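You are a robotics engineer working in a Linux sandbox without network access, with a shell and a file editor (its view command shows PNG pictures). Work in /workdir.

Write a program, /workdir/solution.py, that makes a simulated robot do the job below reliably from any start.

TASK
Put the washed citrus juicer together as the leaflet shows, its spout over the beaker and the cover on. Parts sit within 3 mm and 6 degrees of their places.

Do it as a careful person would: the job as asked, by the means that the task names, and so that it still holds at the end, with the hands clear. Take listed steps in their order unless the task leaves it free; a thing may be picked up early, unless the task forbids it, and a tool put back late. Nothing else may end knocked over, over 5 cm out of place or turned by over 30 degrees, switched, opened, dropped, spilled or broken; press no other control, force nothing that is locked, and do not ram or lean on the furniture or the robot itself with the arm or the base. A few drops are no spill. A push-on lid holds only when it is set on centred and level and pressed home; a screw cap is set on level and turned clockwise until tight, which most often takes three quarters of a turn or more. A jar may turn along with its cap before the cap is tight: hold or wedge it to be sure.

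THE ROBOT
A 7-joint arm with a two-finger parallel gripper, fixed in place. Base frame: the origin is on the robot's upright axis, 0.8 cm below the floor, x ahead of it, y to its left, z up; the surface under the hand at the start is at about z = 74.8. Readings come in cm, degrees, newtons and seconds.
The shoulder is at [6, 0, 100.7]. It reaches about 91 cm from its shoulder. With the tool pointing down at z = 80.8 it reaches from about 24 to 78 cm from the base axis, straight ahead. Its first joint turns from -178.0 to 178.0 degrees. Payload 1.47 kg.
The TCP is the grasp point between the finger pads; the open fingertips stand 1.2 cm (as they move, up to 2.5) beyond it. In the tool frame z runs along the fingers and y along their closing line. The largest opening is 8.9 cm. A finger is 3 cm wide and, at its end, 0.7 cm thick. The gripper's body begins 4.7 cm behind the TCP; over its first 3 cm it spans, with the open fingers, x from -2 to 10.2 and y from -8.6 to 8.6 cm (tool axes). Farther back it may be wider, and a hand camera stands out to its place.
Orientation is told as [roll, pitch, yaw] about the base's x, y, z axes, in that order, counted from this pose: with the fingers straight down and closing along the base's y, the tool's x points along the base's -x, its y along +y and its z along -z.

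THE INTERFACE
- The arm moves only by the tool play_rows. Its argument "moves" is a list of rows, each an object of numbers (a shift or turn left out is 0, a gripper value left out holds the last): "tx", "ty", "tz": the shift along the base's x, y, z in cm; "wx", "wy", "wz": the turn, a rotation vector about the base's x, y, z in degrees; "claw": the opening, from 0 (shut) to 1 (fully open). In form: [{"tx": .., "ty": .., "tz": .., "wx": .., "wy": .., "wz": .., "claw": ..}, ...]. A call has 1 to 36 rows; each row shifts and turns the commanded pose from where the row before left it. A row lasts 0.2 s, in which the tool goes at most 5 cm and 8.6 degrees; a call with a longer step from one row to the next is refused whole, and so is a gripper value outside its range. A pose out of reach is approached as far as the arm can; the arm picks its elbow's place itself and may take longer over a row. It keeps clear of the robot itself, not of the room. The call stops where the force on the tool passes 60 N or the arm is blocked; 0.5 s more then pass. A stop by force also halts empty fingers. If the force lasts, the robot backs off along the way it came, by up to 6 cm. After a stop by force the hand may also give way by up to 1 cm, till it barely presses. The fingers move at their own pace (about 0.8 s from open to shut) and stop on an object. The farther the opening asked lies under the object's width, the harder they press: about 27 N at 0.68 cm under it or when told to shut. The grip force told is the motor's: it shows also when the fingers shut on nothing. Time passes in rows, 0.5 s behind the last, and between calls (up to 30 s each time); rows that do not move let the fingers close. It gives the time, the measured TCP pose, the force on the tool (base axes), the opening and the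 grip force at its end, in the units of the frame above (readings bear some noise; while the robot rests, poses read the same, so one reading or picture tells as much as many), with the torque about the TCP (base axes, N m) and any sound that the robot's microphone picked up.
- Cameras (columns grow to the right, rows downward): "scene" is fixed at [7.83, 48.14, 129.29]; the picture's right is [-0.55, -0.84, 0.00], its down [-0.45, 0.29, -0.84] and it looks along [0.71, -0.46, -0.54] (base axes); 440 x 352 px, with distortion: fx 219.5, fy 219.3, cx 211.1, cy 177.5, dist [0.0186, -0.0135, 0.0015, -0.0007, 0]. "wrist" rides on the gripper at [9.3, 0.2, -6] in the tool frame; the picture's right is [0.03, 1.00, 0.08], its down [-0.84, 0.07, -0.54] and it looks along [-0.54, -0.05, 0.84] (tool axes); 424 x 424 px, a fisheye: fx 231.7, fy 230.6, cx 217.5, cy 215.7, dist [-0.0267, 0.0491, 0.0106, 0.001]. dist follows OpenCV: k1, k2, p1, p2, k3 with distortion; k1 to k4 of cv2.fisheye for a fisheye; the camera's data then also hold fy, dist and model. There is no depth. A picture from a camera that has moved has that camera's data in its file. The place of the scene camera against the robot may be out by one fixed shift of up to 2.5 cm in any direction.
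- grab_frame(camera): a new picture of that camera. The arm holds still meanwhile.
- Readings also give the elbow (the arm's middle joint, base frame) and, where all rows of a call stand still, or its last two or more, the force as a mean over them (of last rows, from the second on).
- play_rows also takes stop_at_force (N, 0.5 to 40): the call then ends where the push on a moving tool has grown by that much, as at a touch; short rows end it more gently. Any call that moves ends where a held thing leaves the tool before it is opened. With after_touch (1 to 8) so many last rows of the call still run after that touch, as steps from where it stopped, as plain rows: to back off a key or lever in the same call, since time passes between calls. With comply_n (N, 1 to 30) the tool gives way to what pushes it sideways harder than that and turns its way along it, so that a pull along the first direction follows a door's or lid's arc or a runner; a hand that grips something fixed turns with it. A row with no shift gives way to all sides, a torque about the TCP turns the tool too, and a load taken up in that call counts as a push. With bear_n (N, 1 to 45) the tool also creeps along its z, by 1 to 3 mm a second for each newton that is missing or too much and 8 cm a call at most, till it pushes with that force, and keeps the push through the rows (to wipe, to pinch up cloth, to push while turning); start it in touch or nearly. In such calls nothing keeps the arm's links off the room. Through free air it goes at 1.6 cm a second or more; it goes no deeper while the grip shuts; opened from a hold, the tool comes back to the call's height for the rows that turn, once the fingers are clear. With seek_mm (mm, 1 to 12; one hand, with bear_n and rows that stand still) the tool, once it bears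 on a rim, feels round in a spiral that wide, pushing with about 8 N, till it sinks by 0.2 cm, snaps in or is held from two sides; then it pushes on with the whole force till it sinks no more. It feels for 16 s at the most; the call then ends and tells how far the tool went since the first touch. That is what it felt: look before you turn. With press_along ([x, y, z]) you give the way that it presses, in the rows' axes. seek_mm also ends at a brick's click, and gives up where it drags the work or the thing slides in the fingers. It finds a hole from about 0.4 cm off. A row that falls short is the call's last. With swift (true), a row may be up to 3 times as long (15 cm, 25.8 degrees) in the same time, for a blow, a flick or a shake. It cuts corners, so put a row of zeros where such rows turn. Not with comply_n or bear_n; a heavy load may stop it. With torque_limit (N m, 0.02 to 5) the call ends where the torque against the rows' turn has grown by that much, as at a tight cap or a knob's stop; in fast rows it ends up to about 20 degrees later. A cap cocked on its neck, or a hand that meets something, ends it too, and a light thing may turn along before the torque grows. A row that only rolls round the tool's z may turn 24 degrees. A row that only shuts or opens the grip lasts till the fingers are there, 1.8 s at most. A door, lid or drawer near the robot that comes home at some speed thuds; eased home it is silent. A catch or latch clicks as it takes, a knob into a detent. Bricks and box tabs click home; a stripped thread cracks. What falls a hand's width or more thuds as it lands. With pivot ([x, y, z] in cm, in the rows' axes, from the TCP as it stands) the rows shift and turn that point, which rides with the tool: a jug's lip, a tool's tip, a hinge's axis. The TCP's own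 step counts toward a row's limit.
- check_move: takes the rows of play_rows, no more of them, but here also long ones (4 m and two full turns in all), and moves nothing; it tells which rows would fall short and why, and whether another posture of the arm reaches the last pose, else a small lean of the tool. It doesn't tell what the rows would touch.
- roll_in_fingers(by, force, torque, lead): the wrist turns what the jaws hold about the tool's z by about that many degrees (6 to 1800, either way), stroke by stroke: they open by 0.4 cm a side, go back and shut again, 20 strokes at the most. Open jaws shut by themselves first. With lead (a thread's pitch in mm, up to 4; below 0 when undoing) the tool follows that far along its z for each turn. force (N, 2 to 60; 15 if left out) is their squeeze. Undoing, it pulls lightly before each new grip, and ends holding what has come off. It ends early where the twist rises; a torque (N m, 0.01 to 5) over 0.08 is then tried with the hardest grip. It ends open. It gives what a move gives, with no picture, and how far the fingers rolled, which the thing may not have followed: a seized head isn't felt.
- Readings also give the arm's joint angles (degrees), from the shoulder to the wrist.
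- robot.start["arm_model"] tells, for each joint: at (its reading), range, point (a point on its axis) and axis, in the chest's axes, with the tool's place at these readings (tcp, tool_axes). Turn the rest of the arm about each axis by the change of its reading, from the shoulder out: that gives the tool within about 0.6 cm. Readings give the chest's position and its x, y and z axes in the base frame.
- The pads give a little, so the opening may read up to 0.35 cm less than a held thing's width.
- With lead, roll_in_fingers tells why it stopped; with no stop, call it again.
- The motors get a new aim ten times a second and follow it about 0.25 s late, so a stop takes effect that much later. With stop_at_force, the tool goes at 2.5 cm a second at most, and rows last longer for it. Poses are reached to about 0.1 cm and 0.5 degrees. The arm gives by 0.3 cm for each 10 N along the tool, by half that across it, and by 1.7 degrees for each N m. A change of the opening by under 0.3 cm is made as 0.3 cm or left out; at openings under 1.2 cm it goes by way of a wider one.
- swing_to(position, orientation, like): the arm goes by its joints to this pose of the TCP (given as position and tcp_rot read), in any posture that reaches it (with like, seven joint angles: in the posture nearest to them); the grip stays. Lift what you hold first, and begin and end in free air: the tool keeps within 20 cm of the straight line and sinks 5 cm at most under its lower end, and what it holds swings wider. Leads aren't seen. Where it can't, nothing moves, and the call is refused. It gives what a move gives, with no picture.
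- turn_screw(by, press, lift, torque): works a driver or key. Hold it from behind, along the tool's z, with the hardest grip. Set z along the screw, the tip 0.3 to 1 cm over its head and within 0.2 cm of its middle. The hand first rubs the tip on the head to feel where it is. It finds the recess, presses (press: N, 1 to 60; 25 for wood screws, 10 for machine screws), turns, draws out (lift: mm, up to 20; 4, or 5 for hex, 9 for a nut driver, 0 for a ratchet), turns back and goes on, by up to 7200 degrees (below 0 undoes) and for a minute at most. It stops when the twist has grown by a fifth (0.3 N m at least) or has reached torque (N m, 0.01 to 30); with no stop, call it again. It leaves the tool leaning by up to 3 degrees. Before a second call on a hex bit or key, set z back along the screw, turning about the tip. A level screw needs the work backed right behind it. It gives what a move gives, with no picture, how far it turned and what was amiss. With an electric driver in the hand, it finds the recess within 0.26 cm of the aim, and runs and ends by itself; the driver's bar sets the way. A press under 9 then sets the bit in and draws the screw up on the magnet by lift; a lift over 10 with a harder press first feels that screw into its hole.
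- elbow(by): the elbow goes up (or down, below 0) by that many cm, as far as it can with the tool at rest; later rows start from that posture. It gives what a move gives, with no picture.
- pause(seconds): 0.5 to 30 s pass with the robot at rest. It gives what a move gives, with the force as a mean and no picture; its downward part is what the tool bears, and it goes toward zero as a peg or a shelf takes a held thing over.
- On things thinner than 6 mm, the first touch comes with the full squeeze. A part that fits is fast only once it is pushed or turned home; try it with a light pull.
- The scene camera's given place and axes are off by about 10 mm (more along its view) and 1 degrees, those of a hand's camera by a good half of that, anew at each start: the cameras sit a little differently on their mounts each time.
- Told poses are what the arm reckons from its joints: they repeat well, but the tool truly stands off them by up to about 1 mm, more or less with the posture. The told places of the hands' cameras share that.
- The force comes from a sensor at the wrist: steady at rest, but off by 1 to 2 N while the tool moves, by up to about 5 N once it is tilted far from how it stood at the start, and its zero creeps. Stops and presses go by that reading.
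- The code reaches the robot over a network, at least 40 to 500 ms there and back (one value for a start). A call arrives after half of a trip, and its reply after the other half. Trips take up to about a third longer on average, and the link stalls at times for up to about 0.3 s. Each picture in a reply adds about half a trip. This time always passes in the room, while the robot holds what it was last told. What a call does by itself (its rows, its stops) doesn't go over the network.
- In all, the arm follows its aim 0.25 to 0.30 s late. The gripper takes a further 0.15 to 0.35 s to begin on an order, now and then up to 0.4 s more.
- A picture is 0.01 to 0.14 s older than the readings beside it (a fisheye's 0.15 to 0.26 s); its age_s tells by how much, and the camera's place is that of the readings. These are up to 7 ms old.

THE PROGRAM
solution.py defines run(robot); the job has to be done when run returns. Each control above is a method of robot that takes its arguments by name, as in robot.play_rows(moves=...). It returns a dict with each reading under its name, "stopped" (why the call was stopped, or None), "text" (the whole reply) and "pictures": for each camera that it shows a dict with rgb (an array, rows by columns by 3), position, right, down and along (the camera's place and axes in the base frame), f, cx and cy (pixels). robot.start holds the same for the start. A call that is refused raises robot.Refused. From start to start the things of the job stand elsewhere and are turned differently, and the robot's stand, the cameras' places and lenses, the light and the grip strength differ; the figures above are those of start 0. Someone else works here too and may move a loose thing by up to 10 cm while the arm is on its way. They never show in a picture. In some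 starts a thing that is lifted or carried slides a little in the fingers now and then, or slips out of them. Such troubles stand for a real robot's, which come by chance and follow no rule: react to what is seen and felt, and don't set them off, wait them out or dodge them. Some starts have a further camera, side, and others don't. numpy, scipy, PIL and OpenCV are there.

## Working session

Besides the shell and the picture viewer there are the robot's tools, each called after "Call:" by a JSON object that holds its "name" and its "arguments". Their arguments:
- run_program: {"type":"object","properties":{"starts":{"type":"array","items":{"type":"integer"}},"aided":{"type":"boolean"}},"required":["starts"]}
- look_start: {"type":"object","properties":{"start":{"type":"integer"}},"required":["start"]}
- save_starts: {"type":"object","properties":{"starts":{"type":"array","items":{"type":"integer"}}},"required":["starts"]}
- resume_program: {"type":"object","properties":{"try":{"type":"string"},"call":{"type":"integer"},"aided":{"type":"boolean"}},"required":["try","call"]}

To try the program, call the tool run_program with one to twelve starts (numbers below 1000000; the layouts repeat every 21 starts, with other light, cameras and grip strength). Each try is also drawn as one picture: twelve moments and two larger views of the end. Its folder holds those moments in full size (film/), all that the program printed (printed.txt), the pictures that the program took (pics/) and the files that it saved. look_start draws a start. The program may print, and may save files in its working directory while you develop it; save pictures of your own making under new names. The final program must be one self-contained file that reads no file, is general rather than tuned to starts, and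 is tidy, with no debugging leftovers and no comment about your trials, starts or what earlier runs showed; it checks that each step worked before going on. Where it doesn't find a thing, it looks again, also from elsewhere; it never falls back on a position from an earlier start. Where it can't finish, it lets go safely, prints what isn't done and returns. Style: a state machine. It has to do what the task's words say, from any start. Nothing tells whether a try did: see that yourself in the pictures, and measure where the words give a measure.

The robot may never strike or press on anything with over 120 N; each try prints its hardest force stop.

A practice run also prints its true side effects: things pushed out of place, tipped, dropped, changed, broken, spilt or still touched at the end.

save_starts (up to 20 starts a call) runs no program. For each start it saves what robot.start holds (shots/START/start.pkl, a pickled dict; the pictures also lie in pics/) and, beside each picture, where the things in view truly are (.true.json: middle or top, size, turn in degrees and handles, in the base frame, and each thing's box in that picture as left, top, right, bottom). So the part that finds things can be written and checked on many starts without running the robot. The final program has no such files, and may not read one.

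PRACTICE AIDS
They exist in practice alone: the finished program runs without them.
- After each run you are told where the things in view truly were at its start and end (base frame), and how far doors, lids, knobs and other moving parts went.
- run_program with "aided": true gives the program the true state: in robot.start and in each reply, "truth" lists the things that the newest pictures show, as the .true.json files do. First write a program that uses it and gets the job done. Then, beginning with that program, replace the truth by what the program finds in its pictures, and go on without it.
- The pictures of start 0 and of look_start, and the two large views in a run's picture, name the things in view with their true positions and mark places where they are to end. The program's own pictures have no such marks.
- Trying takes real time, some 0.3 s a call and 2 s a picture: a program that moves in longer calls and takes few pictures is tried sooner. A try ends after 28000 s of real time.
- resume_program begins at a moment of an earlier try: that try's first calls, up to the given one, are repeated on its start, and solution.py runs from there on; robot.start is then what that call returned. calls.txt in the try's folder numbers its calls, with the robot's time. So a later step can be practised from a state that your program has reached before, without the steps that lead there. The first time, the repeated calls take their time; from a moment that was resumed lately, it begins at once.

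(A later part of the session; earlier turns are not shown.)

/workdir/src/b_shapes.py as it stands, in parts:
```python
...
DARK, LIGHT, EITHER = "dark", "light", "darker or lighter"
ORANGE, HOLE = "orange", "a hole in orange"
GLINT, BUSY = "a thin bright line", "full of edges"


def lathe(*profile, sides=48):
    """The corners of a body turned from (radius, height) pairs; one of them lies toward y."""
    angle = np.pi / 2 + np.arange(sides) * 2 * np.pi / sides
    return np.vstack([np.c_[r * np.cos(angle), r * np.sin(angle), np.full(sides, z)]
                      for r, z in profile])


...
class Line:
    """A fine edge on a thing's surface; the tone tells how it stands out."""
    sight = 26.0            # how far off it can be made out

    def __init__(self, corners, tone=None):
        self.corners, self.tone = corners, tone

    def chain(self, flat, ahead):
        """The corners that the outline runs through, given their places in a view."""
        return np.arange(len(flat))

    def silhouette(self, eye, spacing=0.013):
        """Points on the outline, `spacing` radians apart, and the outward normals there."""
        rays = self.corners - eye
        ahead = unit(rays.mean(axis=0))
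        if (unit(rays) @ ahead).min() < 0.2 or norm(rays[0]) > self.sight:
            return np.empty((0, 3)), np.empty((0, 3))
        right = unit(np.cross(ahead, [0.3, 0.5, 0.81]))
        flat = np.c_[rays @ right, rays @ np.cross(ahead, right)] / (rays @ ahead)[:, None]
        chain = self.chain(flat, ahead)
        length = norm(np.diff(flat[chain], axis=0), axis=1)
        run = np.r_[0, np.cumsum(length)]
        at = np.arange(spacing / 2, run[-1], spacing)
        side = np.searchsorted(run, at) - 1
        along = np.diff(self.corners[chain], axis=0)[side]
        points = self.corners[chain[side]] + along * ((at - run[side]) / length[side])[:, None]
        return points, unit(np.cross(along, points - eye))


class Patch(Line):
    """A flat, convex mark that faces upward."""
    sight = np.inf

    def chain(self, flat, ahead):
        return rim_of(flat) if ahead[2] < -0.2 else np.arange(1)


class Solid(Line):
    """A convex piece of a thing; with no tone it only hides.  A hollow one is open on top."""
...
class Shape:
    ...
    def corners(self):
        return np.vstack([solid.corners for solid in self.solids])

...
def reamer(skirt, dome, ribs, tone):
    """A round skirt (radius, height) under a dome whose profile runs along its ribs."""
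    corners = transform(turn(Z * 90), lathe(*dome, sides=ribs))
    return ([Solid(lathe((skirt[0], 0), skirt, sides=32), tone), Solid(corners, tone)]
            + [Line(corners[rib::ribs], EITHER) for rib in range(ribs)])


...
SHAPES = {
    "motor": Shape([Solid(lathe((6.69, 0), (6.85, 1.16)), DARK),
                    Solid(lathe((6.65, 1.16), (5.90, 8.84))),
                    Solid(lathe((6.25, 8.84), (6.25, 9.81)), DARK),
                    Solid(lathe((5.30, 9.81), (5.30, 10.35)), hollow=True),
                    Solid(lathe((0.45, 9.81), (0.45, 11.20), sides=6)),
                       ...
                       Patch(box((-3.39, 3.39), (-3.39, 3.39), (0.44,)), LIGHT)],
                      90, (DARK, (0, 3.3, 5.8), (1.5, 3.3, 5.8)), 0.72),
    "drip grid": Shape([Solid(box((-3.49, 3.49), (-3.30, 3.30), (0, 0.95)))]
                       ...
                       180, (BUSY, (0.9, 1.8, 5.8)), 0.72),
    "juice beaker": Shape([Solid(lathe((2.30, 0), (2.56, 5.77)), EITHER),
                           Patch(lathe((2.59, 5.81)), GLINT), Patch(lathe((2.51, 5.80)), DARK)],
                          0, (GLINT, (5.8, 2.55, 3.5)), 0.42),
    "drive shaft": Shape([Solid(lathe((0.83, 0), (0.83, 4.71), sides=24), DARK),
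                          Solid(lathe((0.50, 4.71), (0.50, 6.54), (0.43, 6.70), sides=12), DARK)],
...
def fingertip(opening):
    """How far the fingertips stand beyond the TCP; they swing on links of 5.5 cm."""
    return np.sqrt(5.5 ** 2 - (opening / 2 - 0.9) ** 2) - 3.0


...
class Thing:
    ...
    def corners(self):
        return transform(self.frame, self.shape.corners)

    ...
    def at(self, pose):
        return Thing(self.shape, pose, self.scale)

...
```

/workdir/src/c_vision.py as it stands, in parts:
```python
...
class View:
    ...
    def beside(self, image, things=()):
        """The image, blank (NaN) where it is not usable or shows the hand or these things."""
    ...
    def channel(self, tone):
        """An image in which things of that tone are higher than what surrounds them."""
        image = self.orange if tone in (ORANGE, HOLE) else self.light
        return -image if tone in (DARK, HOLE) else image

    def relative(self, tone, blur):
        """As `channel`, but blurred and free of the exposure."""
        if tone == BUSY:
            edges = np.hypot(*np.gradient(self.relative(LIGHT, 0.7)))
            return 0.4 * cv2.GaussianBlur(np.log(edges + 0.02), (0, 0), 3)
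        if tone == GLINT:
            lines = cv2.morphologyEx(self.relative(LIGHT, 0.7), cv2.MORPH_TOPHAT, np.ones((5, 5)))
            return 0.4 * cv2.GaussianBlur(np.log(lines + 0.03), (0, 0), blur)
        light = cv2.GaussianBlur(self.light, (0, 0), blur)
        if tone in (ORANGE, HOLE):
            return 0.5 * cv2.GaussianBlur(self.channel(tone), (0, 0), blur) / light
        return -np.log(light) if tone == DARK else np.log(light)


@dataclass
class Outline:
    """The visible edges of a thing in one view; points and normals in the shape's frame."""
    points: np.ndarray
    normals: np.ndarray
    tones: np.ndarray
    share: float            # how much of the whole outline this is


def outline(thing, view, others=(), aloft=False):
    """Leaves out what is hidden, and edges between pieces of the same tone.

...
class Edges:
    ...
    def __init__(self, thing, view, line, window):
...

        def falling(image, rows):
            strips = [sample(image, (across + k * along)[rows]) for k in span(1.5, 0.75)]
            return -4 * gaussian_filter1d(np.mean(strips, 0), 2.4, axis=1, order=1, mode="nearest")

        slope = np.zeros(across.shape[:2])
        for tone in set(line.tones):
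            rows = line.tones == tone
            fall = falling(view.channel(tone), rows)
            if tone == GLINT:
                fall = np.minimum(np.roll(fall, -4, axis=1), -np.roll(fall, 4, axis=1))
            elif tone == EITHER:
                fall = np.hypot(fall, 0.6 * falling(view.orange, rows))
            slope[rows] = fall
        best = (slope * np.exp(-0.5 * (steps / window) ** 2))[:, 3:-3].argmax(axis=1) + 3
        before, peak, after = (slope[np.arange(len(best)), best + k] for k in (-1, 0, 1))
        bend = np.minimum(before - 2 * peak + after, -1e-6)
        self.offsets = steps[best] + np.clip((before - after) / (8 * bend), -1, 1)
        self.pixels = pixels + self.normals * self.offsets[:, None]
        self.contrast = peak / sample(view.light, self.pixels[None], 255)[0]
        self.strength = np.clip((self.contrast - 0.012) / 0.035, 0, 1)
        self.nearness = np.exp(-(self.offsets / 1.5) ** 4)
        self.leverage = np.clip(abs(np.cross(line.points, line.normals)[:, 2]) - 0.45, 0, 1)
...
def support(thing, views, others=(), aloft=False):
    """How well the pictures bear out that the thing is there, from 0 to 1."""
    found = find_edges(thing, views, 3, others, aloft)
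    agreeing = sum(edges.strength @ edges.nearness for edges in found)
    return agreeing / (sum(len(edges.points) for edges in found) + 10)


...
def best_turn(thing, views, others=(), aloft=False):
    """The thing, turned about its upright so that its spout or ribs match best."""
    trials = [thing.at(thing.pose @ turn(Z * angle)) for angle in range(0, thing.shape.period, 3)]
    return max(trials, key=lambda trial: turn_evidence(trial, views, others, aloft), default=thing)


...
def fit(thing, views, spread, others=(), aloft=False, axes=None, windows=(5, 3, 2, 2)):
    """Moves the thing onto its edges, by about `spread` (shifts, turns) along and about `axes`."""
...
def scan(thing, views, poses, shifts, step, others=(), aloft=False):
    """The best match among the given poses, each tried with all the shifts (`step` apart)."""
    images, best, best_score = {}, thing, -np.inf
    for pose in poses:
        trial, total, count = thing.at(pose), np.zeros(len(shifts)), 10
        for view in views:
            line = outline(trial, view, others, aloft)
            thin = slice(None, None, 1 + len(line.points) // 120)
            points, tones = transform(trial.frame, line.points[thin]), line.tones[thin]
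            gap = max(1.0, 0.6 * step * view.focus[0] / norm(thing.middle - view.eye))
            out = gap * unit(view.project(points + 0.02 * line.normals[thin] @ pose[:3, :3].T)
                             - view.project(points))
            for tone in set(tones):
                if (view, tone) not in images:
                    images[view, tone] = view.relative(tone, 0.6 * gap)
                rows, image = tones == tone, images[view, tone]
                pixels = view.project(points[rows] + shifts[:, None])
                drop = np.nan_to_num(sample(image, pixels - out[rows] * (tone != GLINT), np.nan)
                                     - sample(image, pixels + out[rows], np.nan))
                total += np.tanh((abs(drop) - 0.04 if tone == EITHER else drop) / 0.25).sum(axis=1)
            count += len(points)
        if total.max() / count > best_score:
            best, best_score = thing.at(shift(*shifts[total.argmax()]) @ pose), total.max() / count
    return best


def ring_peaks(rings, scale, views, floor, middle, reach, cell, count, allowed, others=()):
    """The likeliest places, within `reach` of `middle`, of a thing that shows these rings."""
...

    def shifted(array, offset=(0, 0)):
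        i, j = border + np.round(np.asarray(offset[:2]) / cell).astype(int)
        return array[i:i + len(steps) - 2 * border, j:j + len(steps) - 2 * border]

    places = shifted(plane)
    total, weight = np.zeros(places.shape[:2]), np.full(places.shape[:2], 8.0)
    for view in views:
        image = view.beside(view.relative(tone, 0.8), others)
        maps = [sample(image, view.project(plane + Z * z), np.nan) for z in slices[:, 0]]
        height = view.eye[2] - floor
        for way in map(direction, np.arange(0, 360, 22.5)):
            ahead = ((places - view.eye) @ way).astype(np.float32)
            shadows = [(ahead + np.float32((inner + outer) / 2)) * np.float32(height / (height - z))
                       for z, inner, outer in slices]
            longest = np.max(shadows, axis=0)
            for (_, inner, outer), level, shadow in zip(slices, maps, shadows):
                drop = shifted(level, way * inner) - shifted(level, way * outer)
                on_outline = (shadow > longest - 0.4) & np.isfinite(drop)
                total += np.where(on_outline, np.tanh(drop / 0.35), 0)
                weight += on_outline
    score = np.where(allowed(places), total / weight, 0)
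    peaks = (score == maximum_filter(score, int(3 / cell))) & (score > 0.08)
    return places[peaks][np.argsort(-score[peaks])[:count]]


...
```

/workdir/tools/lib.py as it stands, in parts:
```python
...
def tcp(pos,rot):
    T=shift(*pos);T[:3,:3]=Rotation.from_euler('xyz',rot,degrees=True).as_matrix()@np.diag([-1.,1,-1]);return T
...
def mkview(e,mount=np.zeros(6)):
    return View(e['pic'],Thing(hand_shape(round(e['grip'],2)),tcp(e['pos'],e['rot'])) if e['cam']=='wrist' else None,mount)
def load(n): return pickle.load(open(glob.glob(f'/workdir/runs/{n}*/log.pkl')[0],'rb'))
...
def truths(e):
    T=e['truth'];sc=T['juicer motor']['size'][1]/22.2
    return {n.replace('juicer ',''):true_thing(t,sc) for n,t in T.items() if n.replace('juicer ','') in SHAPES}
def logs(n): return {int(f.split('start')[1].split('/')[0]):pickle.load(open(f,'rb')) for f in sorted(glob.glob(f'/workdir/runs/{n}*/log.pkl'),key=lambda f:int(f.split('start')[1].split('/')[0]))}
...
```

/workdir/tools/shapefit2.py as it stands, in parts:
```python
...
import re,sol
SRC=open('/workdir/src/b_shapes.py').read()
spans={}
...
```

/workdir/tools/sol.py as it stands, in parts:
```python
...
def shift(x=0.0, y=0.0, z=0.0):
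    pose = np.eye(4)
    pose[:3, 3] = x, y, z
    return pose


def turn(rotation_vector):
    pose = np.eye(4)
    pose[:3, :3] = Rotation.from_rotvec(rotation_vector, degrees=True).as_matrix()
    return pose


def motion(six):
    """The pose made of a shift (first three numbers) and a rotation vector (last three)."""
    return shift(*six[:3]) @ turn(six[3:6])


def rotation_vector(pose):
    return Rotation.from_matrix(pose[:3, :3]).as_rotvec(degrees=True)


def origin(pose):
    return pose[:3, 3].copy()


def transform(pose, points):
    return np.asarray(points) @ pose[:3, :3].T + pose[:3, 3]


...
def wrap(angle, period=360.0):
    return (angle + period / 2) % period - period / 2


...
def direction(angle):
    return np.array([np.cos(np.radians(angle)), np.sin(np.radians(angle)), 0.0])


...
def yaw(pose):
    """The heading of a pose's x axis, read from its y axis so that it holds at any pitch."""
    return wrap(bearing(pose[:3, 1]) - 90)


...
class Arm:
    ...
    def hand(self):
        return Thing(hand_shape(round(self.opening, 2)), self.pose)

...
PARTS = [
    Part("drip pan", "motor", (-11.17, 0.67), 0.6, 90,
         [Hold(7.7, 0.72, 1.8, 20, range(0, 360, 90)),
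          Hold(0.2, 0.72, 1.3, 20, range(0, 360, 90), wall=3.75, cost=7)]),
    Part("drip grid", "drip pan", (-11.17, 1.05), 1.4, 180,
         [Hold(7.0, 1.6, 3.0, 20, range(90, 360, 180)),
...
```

View /workdir/v/a.png

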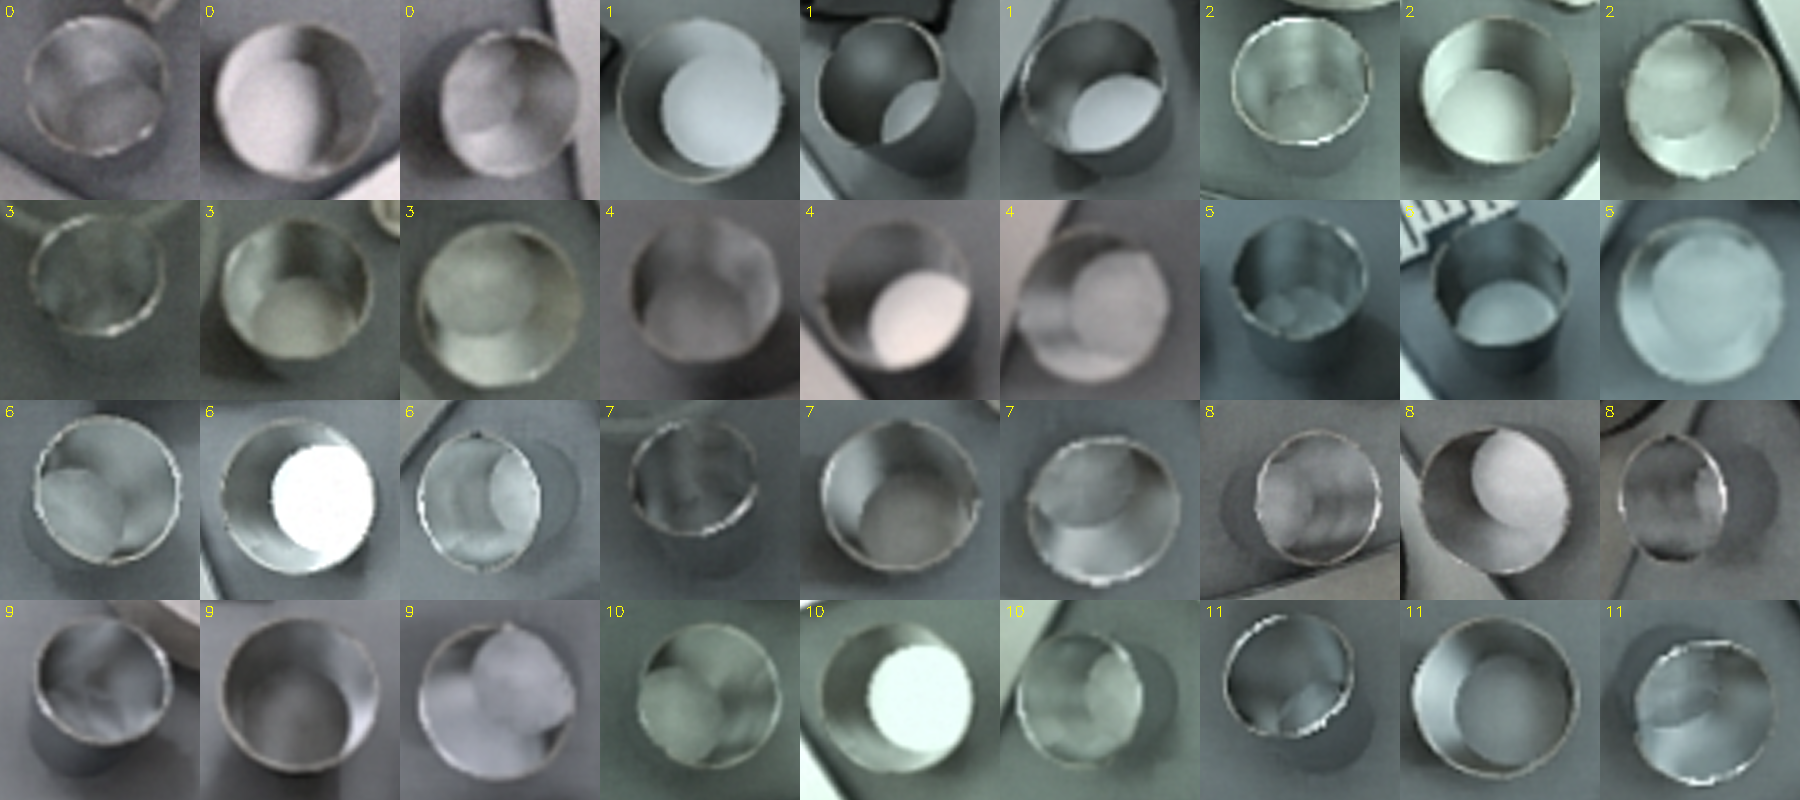

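```bash
cd /workdir && python - <<'E'
p='src/b_shapes.py';s=open(p).read()
a=s.index('    "juice beaker": Shape');b=s.index('    "drive shaft": Shape')
s=s[:a]+'''    "juice beaker": Shape([Solid(lathe((2.3, 0), (2.56, 5.77)), EITHER, hollow=True),
                           Patch(lathe((2.55, 5.8)), EITHER), Patch(lathe((2.2, 0.2)), EITHER),
                           Patch(lathe((2.51, 5.8)), DARK, sight=16)],
                          0, (EITHER, (5.8, 2.55, 3.5)), 0.55),
'''+s[b:]
s=s.replace('''    sight = 26.0            # how far off it can be made out
''','').replace("    sight = np.inf\n","")
s=s.replace('''    """A fine edge on a thing's surface; the tone tells how it stands out."""

    def __init__(self, corners, tone=None):
        self.corners, self.tone = corners, tone
''','''    """An edge of a thing; `tone` tells how it stands out, and `sight` from how far."""

    def __init__(self, corners, tone=None, sight=np.inf):
        self.corners, self.tone, self.sight = corners, tone, sight
''').replace("Line(corners[rib::ribs], EITHER)","Line(corners[rib::ribs], EITHER, 26)")
s=s.replace('''GLINT, BUSY = "a thin bright line", "full of edges"
''','''STRIPED = "striped"
''').replace("BUSY","STRIPED")
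open(p,'w').write(s)
p='src/c_vision.py';s=open(p).read()
a=s.index('        if tone == BUSY:');b=s.index('        light = cv2.GaussianBlur(self.light')
s=s[:a]+s[b:]
s=s.replace('''np.log(light)


@dataclass''','''np.log(light)

    def feature(self, tone):
        """As `relative`, with images of edges and of stripes for the tones that have no sign."""
        if tone not in (EITHER, STRIPED):
            return self.relative(tone, 0.8)
        down, across = np.gradient(self.relative(LIGHT, 0.7))
        if tone == EITHER:
            return 0.4 * np.log(cv2.GaussianBlur(np.hypot(down, across), (0, 0), 1) + 0.01)
        stripes = cv2.morphologyEx(np.hypot(down, across), cv2.MORPH_CLOSE, np.ones((3, 3)))
        return 0.2 * cv2.GaussianBlur(np.log(stripes + 0.03), (0, 0), 3)


@dataclass''')
s=s.replace("view.beside(view.relative(tone, 0.8), others)","view.beside(view.feature(tone), others)")
s=s.replace('''            fall = falling(view.channel(tone), rows)
            if tone == GLINT:
                fall = np.minimum(np.roll(fall, -4, axis=1), -np.roll(fall, 4, axis=1))
            elif tone == EITHER:
                fall = np.hypot(fall, 0.6 * falling(view.orange, rows))
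            slope[rows] = fall
''','''            slope[rows] = falling(view.channel(tone), rows)
            if tone == EITHER:
                slope[rows] = np.hypot(slope[rows], 0.6 * falling(view.orange, rows))
''').replace(" * (tone != GLINT)","")
s=s.replace("    peaks = (score == maximum_filter(score, int(3 / cell))) & (score > 0.08)\n","    peaks = (score == maximum_filter(score, int(3 / cell))) & (score > 0.08)\n    ring_peaks.scores = np.sort(score[peaks])[::-1]  # DEV\n")
open(p,'w').write(s)
p='src/e_bench.py';s=open(p).read()
s=s.replace("BUSY","STRIPED");open(p,'w').write(s)
E
cd tools; cat > r2.py <<'E'
from lib import *
C=pickle.load(open('/workdir/v/cal2.pkl','rb'))
S=[]
for s,L in logs('013').items():
    E=[e for e in L if 'over' in e['tag']];S.append((s,E,C[s][2],truths(L[-1])))
for s,L in {**logs('020'),**logs('021')}.items():
    E=[e for e in L if 'survey' in e['tag']];S.append((s,E,L[-1]['mount'],truths(E[-1])))
pickle.dump([(s,E,m,{n:(t.pose,t.scale) for n,t in T.items()}) for s,E,m,T in S],open('/workdir/v/surv.pkl','wb'))
E
python r2.py; cat > r3.py <<'E'
from lib import *
S=pickle.load(open('/workdir/v/surv.pkl','rb'))
def test(n,rings,full=False):
    o=[]
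    for s,E,m,T in S:
        T={k:Thing(SHAPES[k],*a) for k,a in T.items()};t=T[n]
        V=min((E[:3],E[-3:]),key=lambda E:sum(norm(e['pic']['position']-t.middle) for e in E));V=[mkview(e,m) for e in V]
        oth=[u for u in T.values() if u.shape.girth>t.shape.girth]
        vac=lambda p:np.all([norm((p-origin(u.pose))[...,:2],axis=-1)>u.shape.girth+t.shape.girth-1 for u in oth],axis=0)
        P=ring_peaks(rings,t.scale,V,t.foot,origin(t.pose)+[3.1,2.2,0],26,.3,30,vac,oth);d=norm((P-origin(t.pose))[:,:2],axis=1);sc=ring_peaks.scores[:30]
        k=np.argmax(d<3) if (d<3).any() else -1
        o.append('%d/%.1f/%.1f'%(k,d[k],sc[k]/max(sc[d>4].max(initial=0),.08)))
    print(n,rings,'\n  ',' '.join(o),flush=True)
if __name__=='__main__':
    for p in PARTS:test(p.name,SHAPES[p.name].rings)
    test('juice beaker',(EITHER,(5.8,2.55,3.3),(5.8,2.55,1.8)))
    test('drip grid',(STRIPED,(1,2.6,5.6),(1,1.3,6.9)))
E
python r3.py
```

```text
drip pan ('dark', (0, 3.3, 5.8), (1.5, 3.3, 5.8)) 
   0/0.1/1.5 0/0.7/1.6 0/1.1/1.3 0/0.2/1.5 0/0.9/1.1 0/0.5/1.4 0/0.9/1.3 0/0.4/1.4 0/0.8/1.7 0/0.7/1.4 0/0.7/1.8 0/0.5/1.5 0/0.7/1.6 0/0.2/1.4 0/0.4/1.6 0/0.4/1.6 0/1.0/1.4 0/1.1/1.3 0/0.2/1.0 0/0.6/1.1 0/0.5/1.3 0/0.3/1.7 0/0.9/1.2 0/0.4/1.3
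drip grid ('striped', (0.9, 1.8, 5.8)) 
   0/1.3/1.2 0/1.0/1.8 3/1.0/0.9 0/0.7/1.9 0/1.4/1.5 0/0.6/1.7 0/0.5/1.5 0/0.6/1.9 0/1.9/1.1 0/1.4/1.1 0/0.4/1.6 0/0.8/1.3 0/0.8/1.8 0/0.7/1.8 0/1.1/1.4 0/1.6/1.1 0/1.0/1.3 4/1.3/0.8 0/0.5/1.2 0/1.4/1.4 0/0.6/1.6 0/1.1/1.3 0/0.5/1.5 0/0.6/1.9
juice beaker ('darker or lighter', (5.8, 2.55, 3.5)) 
   0/0.1/2.0 0/0.1/1.1 0/0.2/2.0 0/0.1/1.9 0/0.1/1.4 0/0.2/1.8 0/0.1/2.0 0/0.2/1.5 0/0.1/1.5 0/0.2/1.8 0/0.2/1.7 0/0.1/1.8 0/0.2/1.2 0/0.1/2.1 0/0.1/1.1 0/0.1/2.1 0/0.1/1.7 0/0.2/1.9 0/0.1/1.8 0/0.1/1.4 0/0.1/1.7 0/0.3/2.2 0/0.1/2.0 0/0.2/1.4
drive shaft ('dark', (0.3, 0.3, 1.5), (1.7, 0.3, 1.5), (3.1, 0.3, 1.5), (4.5, 0.3, 1.5), (6.5, 0, 1.2)) 
   0/0.3/1.1 0/0.4/1.5 0/0.4/1.1 0/0.6/1.3 0/0.4/1.5 0/0.1/1.6 0/0.4/1.4 0/0.4/1.4 0/0.1/1.4 0/0.4/1.4 0/0.4/1.5 0/0.7/1.3 0/0.4/1.4 0/0.4/1.2 0/0.4/1.3 0/0.4/1.2 0/0.4/1.4 0/0.3/1.1 0/0.4/1.4 0/0.4/1.5 0/0.1/1.7 0/0.4/1.3 0/0.3/1.4 0/0.4/1.3
juice bowl ('light', (0.9, 5.6, 6.8), (4.9, 5.6, 6.8)) 
   0/0.4/1.6 0/0.3/1.7 0/0.2/2.4 0/0.4/2.7 0/0.4/1.6 0/0.2/2.1 0/0.5/1.8 0/0.2/1.7 0/0.3/1.6 0/0.5/1.8 0/0.7/2.0 0/0.4/2.3 0/0.3/1.9 0/0.4/2.6 0/0.3/2.7 0/0.4/1.6 0/0.2/2.3 0/0.3/2.5 0/0.4/2.4 0/0.4/1.6 0/0.2/2.2 0/0.4/2.0 0/0.5/2.0 0/0.2/1.6
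pulp strainer ('orange', (0, 5.0, 6.5), (1.8, 5.0, 6.5)) 
   0/0.1/3.7 0/0.2/4.9 0/0.1/4.1 0/0.2/3.7 0/0.1/5.4 0/0.2/3.4 0/0.1/3.2 0/0.2/5.3 0/0.2/5.0 0/0.2/3.3 0/0.4/3.4 0/0.1/3.4 0/0.2/4.8 0/0.2/3.6 0/0.1/4.1 0/0.2/3.6 0/0.1/4.8 0/0.1/4.2 0/0.1/3.5 0/0.1/5.0 0/0.2/3.7 0/0.1/3.9 0/0.1/3.2 0/0.2/5.1
small reamer ('light', (0, 1.2, 2.4), (1.0, 1.2, 2.4), (2.9, 0, 1.4)) 
   0/0.2/1.6 0/0.5/1.5 0/0.2/1.6 0/0.2/1.7 0/0.2/1.9 0/0.2/1.9 0/0.2/1.8 0/0.3/1.5 0/0.2/1.8 0/0.2/1.5 0/0.4/1.9 0/0.5/1.6 0/0.5/1.4 0/0.2/1.6 0/0.2/1.7 0/0.2/1.6 0/0.3/1.5 0/0.2/1.6 0/0.2/1.6 0/0.2/1.8 0/0.2/1.8 0/0.2/1.8 0/0.2/1.8 0/0.2/1.5
large reamer ('orange', (0, 2.1, 3.4), (1.0, 2.1, 3.4), (3.4, 1.0, 2.4)) 
   0/0.2/2.5 0/0.2/4.1 0/0.1/2.9 0/0.1/2.6 0/0.1/4.5 0/0.1/3.0 0/0.2/3.1 0/0.2/4.4 0/0.1/5.9 0/0.2/3.3 0/0.4/2.3 0/0.2/3.9 0/0.1/4.2 0/0.1/2.6 0/0.2/6.6 0/0.1/2.6 0/0.2/5.5 0/0.1/2.9 0/0.2/3.1 0/0.1/4.4 0/0.1/3.1 0/0.1/4.6 0/0.2/3.2 0/0.2/4.4
dust cover ('dark', (6.5, 0.6, 1.8), (7.9, 0.6, 1.8)) 
   0/0.2/1.4 0/0.2/2.1 0/0.2/1.7 0/0.3/1.7 0/0.2/1.5 0/0.2/1.4 0/0.2/1.4 0/0.2/1.3 0/0.2/1.4 0/0.2/1.5 0/0.4/1.2 0/0.2/1.6 0/0.2/2.0 0/0.3/1.7 0/0.2/1.9 0/0.1/1.4 0/0.2/1.4 0/0.2/1.7 0/0.4/1.5 0/0.2/1.5 0/0.5/1.4 0/0.1/1.5 0/0.2/1.4 0/0.2/1.3
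juice beaker ('darker or lighter', (5.8, 2.55, 3.3), (5.8, 2.55, 1.8)) 
   0/0.2/2.2 0/0.1/1.0 0/0.1/2.0 0/0.1/2.2 0/0.1/1.5 0/0.2/1.7 0/0.1/1.8 0/0.2/1.6 0/0.1/1.5 0/0.2/2.1 0/0.1/2.0 0/0.1/1.9 0/0.2/1.1 0/0.1/2.2 0/0.1/1.1 0/0.2/2.3 0/0.2/1.8 0/0.4/1.8 0/0.1/2.2 0/0.1/1.4 0/0.2/1.6 0/0.2/2.0 0/0.1/2.1 0/0.2/1.6
drip grid ('striped', (1, 2.6, 5.6), (1, 1.3, 6.9)) 
   0/1.1/1.3 0/1.0/1.9 3/0.5/0.9 0/0.1/1.8 0/1.1/1.7 0/0.1/1.8 0/0.6/1.7 0/0.5/2.1 0/1.4/1.3 0/1.1/1.6 0/0.4/1.9 0/0.1/1.6 0/0.7/1.8 0/0.1/1.8 0/1.0/1.6 0/1.1/1.2 0/1.0/1.4 2/0.7/0.9 0/0.9/1.4 0/1.1/1.6 0/0.4/1.7 0/1.0/1.4 0/0.6/1.7 0/0.5/2.1
```

```bash
cd /workdir && python - <<'E'
p='src/c_vision.py';s=open(p).read()
a=s.index('        stripes = cv2.morph');b=s.index('\n\n@dataclass\nclass Outline')
s=s[:a]+'''        doubled = np.dstack([across ** 2 - down ** 2, 2 * across * down])
        doubled /= norm(doubled, axis=2, keepdims=True) + 0.03 ** 2
        return 0.6 * norm(cv2.GaussianBlur(doubled, (0, 0), 4), axis=2) ** 2
'''+s[b:]
open(p,'w').write(s)
E
cd tools; python - <<'E'
from r3 import *
test('drip grid',(STRIPED,(1,2.6,5.6),(1,1.3,6.9)))
test('drip grid',(STRIPED,(1,1.8,5.8)))
test('drip pan',(DARK,(0,3.3,5.8),(1.5,3.3,5.8),(1,4,5.2)))
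E
```

```text
drip grid ('striped', (1, 2.6, 5.6), (1, 1.3, 6.9)) 
   0/2.1/1.3 0/1.3/1.9 6/1.5/0.7 0/0.1/1.8 0/1.1/2.4 0/0.1/2.2 0/0.4/1.8 0/0.1/2.0 0/1.6/1.7 0/0.6/2.0 0/0.4/2.4 0/0.7/2.3 0/1.5/2.0 0/0.2/1.7 0/0.9/1.6 0/2.3/1.2 0/1.0/2.0 5/1.5/0.7 0/1.8/1.7 0/1.5/2.3 0/0.1/2.1 0/1.4/1.7 0/0.4/1.8 0/0.1/2.3
drip grid ('striped', (1, 1.8, 5.8)) 
   0/2.3/1.4 0/1.3/2.1 5/1.0/0.8 0/1.0/2.0 0/1.7/2.7 0/0.4/2.1 0/0.2/1.9 0/0.9/2.1 0/1.0/1.6 0/0.5/1.9 0/0.6/2.3 0/0.4/2.0 0/1.1/2.2 0/0.9/1.8 0/1.3/1.6 -1/25.7/0.3 0/1.3/2.0 4/1.0/0.8 0/0.6/1.8 0/1.8/2.4 0/0.4/2.0 0/1.5/1.7 0/0.4/1.9 0/0.4/2.3
drip pan ('dark', (0, 3.3, 5.8), (1.5, 3.3, 5.8), (1, 4, 5.2)) 
   0/0.3/1.6 0/0.1/1.5 0/0.4/1.3 0/0.2/1.6 0/0.6/1.1 0/0.4/1.5 0/0.4/1.3 0/0.6/1.3 0/0.6/1.7 0/0.4/1.6 0/0.7/1.8 0/0.4/1.8 0/0.2/1.5 0/0.2/1.5 0/0.4/1.7 0/0.4/1.6 0/0.7/1.3 0/0.4/1.4 0/0.4/1.1 0/0.6/1.2 0/0.4/1.4 0/0.2/1.7 0/0.4/1.2 0/0.4/1.3
```

```bash
cd /workdir && python - <<'E'
p='src/c_vision.py';s=open(p).read()
a=s.index('        down, across = np.gradient');b=s.index('\n\n@dataclass\nclass Outline')
s=s[:a]+'''        edges = np.hypot(*np.gradient(self.relative(LIGHT, 0.7)))
        if tone == EITHER:
            return 0.4 * np.log(cv2.GaussianBlur(edges, (0, 0), 1) + 0.01)
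        stripes = cv2.morphologyEx(edges, cv2.MORPH_CLOSE, np.ones((3, 3)))
        return 0.2 * cv2.GaussianBlur(np.log(stripes + 0.03), (0, 0), 3)
'''+s[b:]
open(p,'w').write(s)
p='src/b_shapes.py';s=open(p).read()
s=s.replace("(STRIPED, (0.9, 1.8, 5.8))","(STRIPED, (1, 2.6, 5.6), (1, 1.3, 6.9))").replace("(DARK, (0, 3.3, 5.8), (1.5, 3.3, 5.8))","(DARK, (0, 3.3, 5.8), (1, 4, 5.2), (1.5, 3.3, 5.8))")
open(p,'w').write(s)
E
cd tools; cat > r4.py <<'E'
"""near views and in-hand fits"""
from lib import *
R={}
def rec(k,n,t,T,v):
    d=(origin(t.pose)-origin(T[n].pose));h=yaw(v.hand.pose)+180
    R.setdefault((n,k),[]).append([d@direction(h),d@direction(h+90),d[2],wrap(yaw(t.pose)-yaw(T[n].pose),t.shape.period) if t.shape.period else 0,rotation_vector(t.pose@turn(-Z*yaw(t.pose)))@direction(h+90),support(t,[v],oth,al)])
rng=np.random.default_rng(0)
for s,L in {**logs('020'),**logs('021')}.items():
    mount,S,side=pickle.load(open(f'/workdir/v/sv{s}.pkl','rb'));sv=[mkview(e,mount) for e in L if 'survey' in e['tag']];sc=S['motor'][1]
    for p in PARTS:
        n=p.name;I=[i for i in range(1,len(L)) if L[i]['tag'].endswith('take '+n) and 'approach' in L[i-1]['tag'] and truths(L[i])[n].pose.tolist()==truths(L[i-1])[n].pose.tolist()]
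        if not I:continue
        i=I[0];T=truths(L[i]);oth=[u for k,u in T.items() if k!=n];a,b=mkview(L[i-1],mount),mkview(L[i],mount)
        if L[i]['truth'][n]['tilt']>0:continue
        P=T[n].pose@motion([*rng.normal(0,.1,2),0,0,0,rng.normal()]);P[2,3]=S['motor'][0][2,3]+.37;t=Thing(SHAPES[n],P,sc);sp=[.3,.3,0,0,0,3];al=False
        if 'reamer' in n:
            t=t.at(t.pose@turn(Z*rng.uniform(0,60)));t=fit(t,[a,b],[.3,.3,0,0,0,0],oth);t=best_turn(t,[a,b],oth)
        t1=fit(t,[a],sp,oth);rec('a',n,t1,T,a)
        t2=fit(t1,[a,b],sp,oth);rec('ab',n,t2,T,b)
        al=True
        if 'small' in n or 'bowl' in n:rec('ab+',n,fit(t1,[a,b],sp,oth,True),T,b)
        for j in range(i,len(L)):
            e=L[j]
            if n not in e['tag'] :break
            if e['load'] is None or e['truth'][n]['tilt']>0 or 'fit_in' in L[j-1]['tag'] or 'recover' in e['tag']:continue
            v=mkview(e,mount);T=truths(e);pads=v.hand.pose@shift(z=fingertip(e['grip'])-.5)
            t=Thing(SHAPES[n],pads@motion(rng.normal(0,[.1,.05,.1,0,1,0]))@inv(pads)@T[n].pose,sc)
            rec('h',n,fit(t,[v],[.5,.2,.5,0,5,0],oth,True,pads,(8,5,3,2,2)),T,v)
for k,a in R.items():
    a=np.array(a);print('%-14s%-4s%3d'%(*k,len(a)),'mean',a[:,:5].mean(0),'sd',a[:,:5].std(0),'max',abs(a[:,:5]).max(0),'sup %.2f %.2f'%(a[:,5].min(),np.median(a[:,5])))
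E
python r4.py | sed 's/  */ /g; s/0\././g'
```

```text
drip pan a 12 mean [ .06 .03 .04 -.01 . ] sd [.07 .09 .04 .39 . ] max [.2 .14 .1 .78 . ] sup .76 .82
drip pan ab 12 mean [ .06 .02 .04 -.01 . ] sd [.07 .07 .04 .37 . ] max [.19 .12 .1 .65 . ] sup .65 .80
drip pan h 47 mean [.02 .02 .02 . .09] sd [.06 .05 .05 . .72] max [.22 .1 .15 .01 1.73] sup .59 .75
drip grid a 10 mean [ .01 .02 .04 -.04 . ] sd [.06 .04 .04 .24 . ] max [.11 .07 .1 .39 . ] sup .93 .95
drip grid ab 10 mean [ .01 .01 .04 -.08 . ] sd [.05 .03 .04 .25 . ] max [.1 .06 .1 .5 . ] sup .95 .96
drip grid h 40 mean [-. .02 .01 -. .06] sd [.06 .04 .05 . .23] max [.15 .12 .14 . .68] sup .67 .90
juice beaker a 9 mean [.03 .03 .03 . . ] sd [.05 .07 .04 . . ] max [.15 .14 .08 . . ] sup .66 .76
juice beaker ab 9 mean [.01 .02 .03 . . ] sd [.05 .06 .04 . . ] max [.12 .13 .08 . . ] sup .79 .86
juice beaker h 32 mean [-.02 . .01 . .1 ] sd [.08 .05 .07 . .37] max [.23 .1 .14 . .9 ] sup .74 .84
drive shaft a 9 mean [.02 .01 .03 . . ] sd [.05 .06 .04 . . ] max [.09 .11 .08 . . ] sup .55 .76
drive shaft ab 9 mean [.04 . .03 . . ] sd [.03 .05 .04 . . ] max [.08 .1 .08 . . ] sup .71 .80
drive shaft h 16 mean [ .02 . -.04 . -.51] sd [.08 .08 .1 . .79] max [.14 .14 .22 . 1.7 ] sup .57 .79
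juice bowl a 9 mean [ .05 .02 .03 -.28 . ] sd [.06 .07 .04 .67 . ] max [.14 .14 .08 1.2 . ] sup .76 .81
juice bowl ab 9 mean [ .05 .02 .03 -.58 . ] sd [.06 .06 .04 .64 . ] max [.14 .11 .08 1.77 . ] sup .74 .88
juice bowl ab+ 9 mean [ .05 .01 .03 -.61 . ] sd [.06 .06 .04 .59 . ] max [.14 .1 .08 1.63 . ] sup .75 .86
juice bowl h 30 mean [ .02 -. .03 -. .05] sd [.06 .05 .05 . .19] max [.14 .16 .14 . .65] sup .75 .86
pulp strainer a 9 mean [-.02 -.03 .03 . . ] sd [.05 .08 .04 . . ] max [.12 .19 .08 . . ] sup .81 .88
pulp strainer ab 9 mean [ .04 -.01 .03 . . ] sd [.05 .07 .04 . . ] max [.12 .14 .08 . . ] sup .87 .94
pulp strainer h 35 mean [.02 .01 .01 . .11] sd [.06 .08 .04 . .23] max [.13 .16 .12 . .55] sup .89 .94
small reamer a 9 mean [-.14 .02 .03 -.49 . ] sd [.05 .07 .04 1.12 . ] max [.26 .12 .08 2.15 . ] sup .64 .68
small reamer ab 9 mean [-.01 .01 .03 -.18 . ] sd [.05 .06 .04 .82 . ] max [.12 .11 .08 1.52 . ] sup .65 .71
small reamer ab+ 9 mean [-. .01 .03 -.15 . ] sd [.04 .06 .04 .82 . ] max [.12 .11 .08 1.44 . ] sup .71 .73
small reamer h 33 mean [ .03 -.01 -.01 . -1.19] sd [.06 .07 .04 .01 1.09] max [.17 .15 .09 .03 4.07] sup .71 .82
large reamer a 8 mean [ .03 -. .02 .7 . ] sd [.05 .07 .04 1.05 . ] max [.09 .11 .08 1.86 . ] sup .71 .75
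large reamer ab 8 mean [ .04 -.01 .02 .28 . ] sd [.06 .06 .04 .3 . ] max [.11 .11 .08 .89 . ] sup .75 .82
large reamer h 31 mean [ .04 -.02 -.01 .01 -1.09] sd [.05 .06 .05 .01 .57] max [.2 .14 .12 .03 2.88] sup .71 .81
dust cover a 8 mean [ .05 -.01 .01 . . ] sd [.06 .06 .05 . . ] max [.15 .13 .08 . . ] sup .39 .62
dust cover ab 8 mean [ .05 -.01 .01 . . ] sd [.04 .05 .05 . . ] max [.12 .1 .08 . . ] sup .60 .71
dust cover h 31 mean [ .02 -. .01 . -.05] sd [.12 .07 .12 . 1.14] max [.54 .16 .43 . 4.52] sup .44 .68
```

```bash
cd /workdir/tools; cat > slips.py <<'E'
from lib import *
for r in sys.argv[1:]:
  for f in sorted(glob.glob(f'/workdir/runs/{r}*/log.pkl')):
    L=pickle.load(open(f,'rb'));last=None
    for i,e in enumerate(L):
        if e.get('load') is None:last=None;continue
        n=e['tag'].split(' ',2)[2];t=e['truth'][n];c=transform(inv(tcp(e['pos'],e['rot'])),t['centre'])
        if last is not None and (norm(c-last[0])>.3 or abs(t['tilt']-last[1])>2):print(f.split('/')[3],i,e['tag'],c-last[0],'tilt',t['tilt'],'w',last[2],e['grip'])
        last=c,t['tilt'],e['grip']
E
python slips.py 020 021; cat ../runs/021_start7/calls.txt | sed -n '38,60p' | cut -c1-150; grep -h "play_ t" ../runs/021_start7/trace.txt | sed -n '8,14p' | cut -c1-200
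```

```text
021_start1 28 87 carry drip grid [ 0.01 -0.05  0.66] tilt 0 w 6.94 6.94
021_start7 18 53 fit_in drip pan [-0.1   0.08  0.53] tilt 4 w 7.63 7.63
021_start9 88 299 carry small reamer [ 0.06 -0.48  0.67] tilt 16 w 4.12 3.64
38 83.3 s play_rows
39 84.7 s pause
40 85.1 s grab_frame
41 87.7 s play_rows
42 89.1 s pause
43 89.5 s grab_frame
44 91.7 s swing_to
45 93.1 s pause
46 93.4 s grab_frame
47 99.8 s play_rows
48 101.2 s pause
49 101.6 s grab_frame
50 103.9 s play_rows
51 105.4 s play_rows
52 106.8 s pause
53 107.1 s grab_frame
54 124.7 s play_rows
55 126.1 s play_rows
56 127.4 s pause
57 127.9 s grab_frame
58 129.5 s play_rows
59 131.0 s play_rows
60 132.4 s pause
      #51 play_ t105 [52.37, -21.94, 78.62] [-0.2, 0.2, 118.6] F [0.2, 0.3, 0.1] T [-0.05, 0.03, -0.01] w 7.63 20.6 q [-24, 23, -2, 119, 1, 38, 35] stopped in row 4: TOUCH; the commanded pose now lies
      #54 play_ t125 [52.16, -21.85, 78.55] [-0.1, -0.9, 119.0] F [-0.7, 0.4, 4.0] T [0.18, -0.08, 0.02] w 7.63 20.7 q [-24, 24, -2, 118, 2, 39, 34]  {'the tool went since the first touch': [-0.23, 0.
      #55 play_ t126 [52.19, -21.79, 78.53] [-0.1, -1.1, 119.0] F [0.1, -0.2, 0.9] T [0.09, -0.01, -0.02] w 7.63 20.6 q [-24, 24, -2, 118, 2, 39, 34] stopped in row 3: TOUCH; the commanded pose now li
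      #58 play_ t130 [52.28, -21.74, 78.66] [-0.2, 0.7, 118.5] F [-2.0, -0.3, -0.5] T [-0.09, 0.03, 0.04] w 7.63 20.7 q [-23, 23, -2, 120, 1, 37, 36]  
      #59 play_ t131 [52.28, -21.75, 78.63] [-0.2, 0.7, 118.5] F [-1.2, -0.3, -0.3] T [-0.05, -0.02, 0.02] w 7.63 20.9 q [-23, 23, -2, 120, 1, 37, 36] stopped in row 3: TOUCH; the commanded pose now l
      #62 play_ t150 [51.86, -21.89, 78.63] [-0.1, 0.6, 116.3] F [-2.9, -0.6, 4.1] T [0.2, 0.07, 0.14] w 7.63 20.2 q [-22, 22, -4, 120, 2, 37, 37]  {'the tool went since the first touch': [-0.42, -0.1
      #63 play_ t152 [51.86, -21.89, 78.62] [-0.2, 0.4, 116.3] F [-1.9, 0.0, 2.0] T [0.01, 0.04, 0.03] w 7.63 20.7 q [-22, 23, -4, 120, 2, 37, 37] stopped in row 3: TOUCH; the commanded pose now lies 
```

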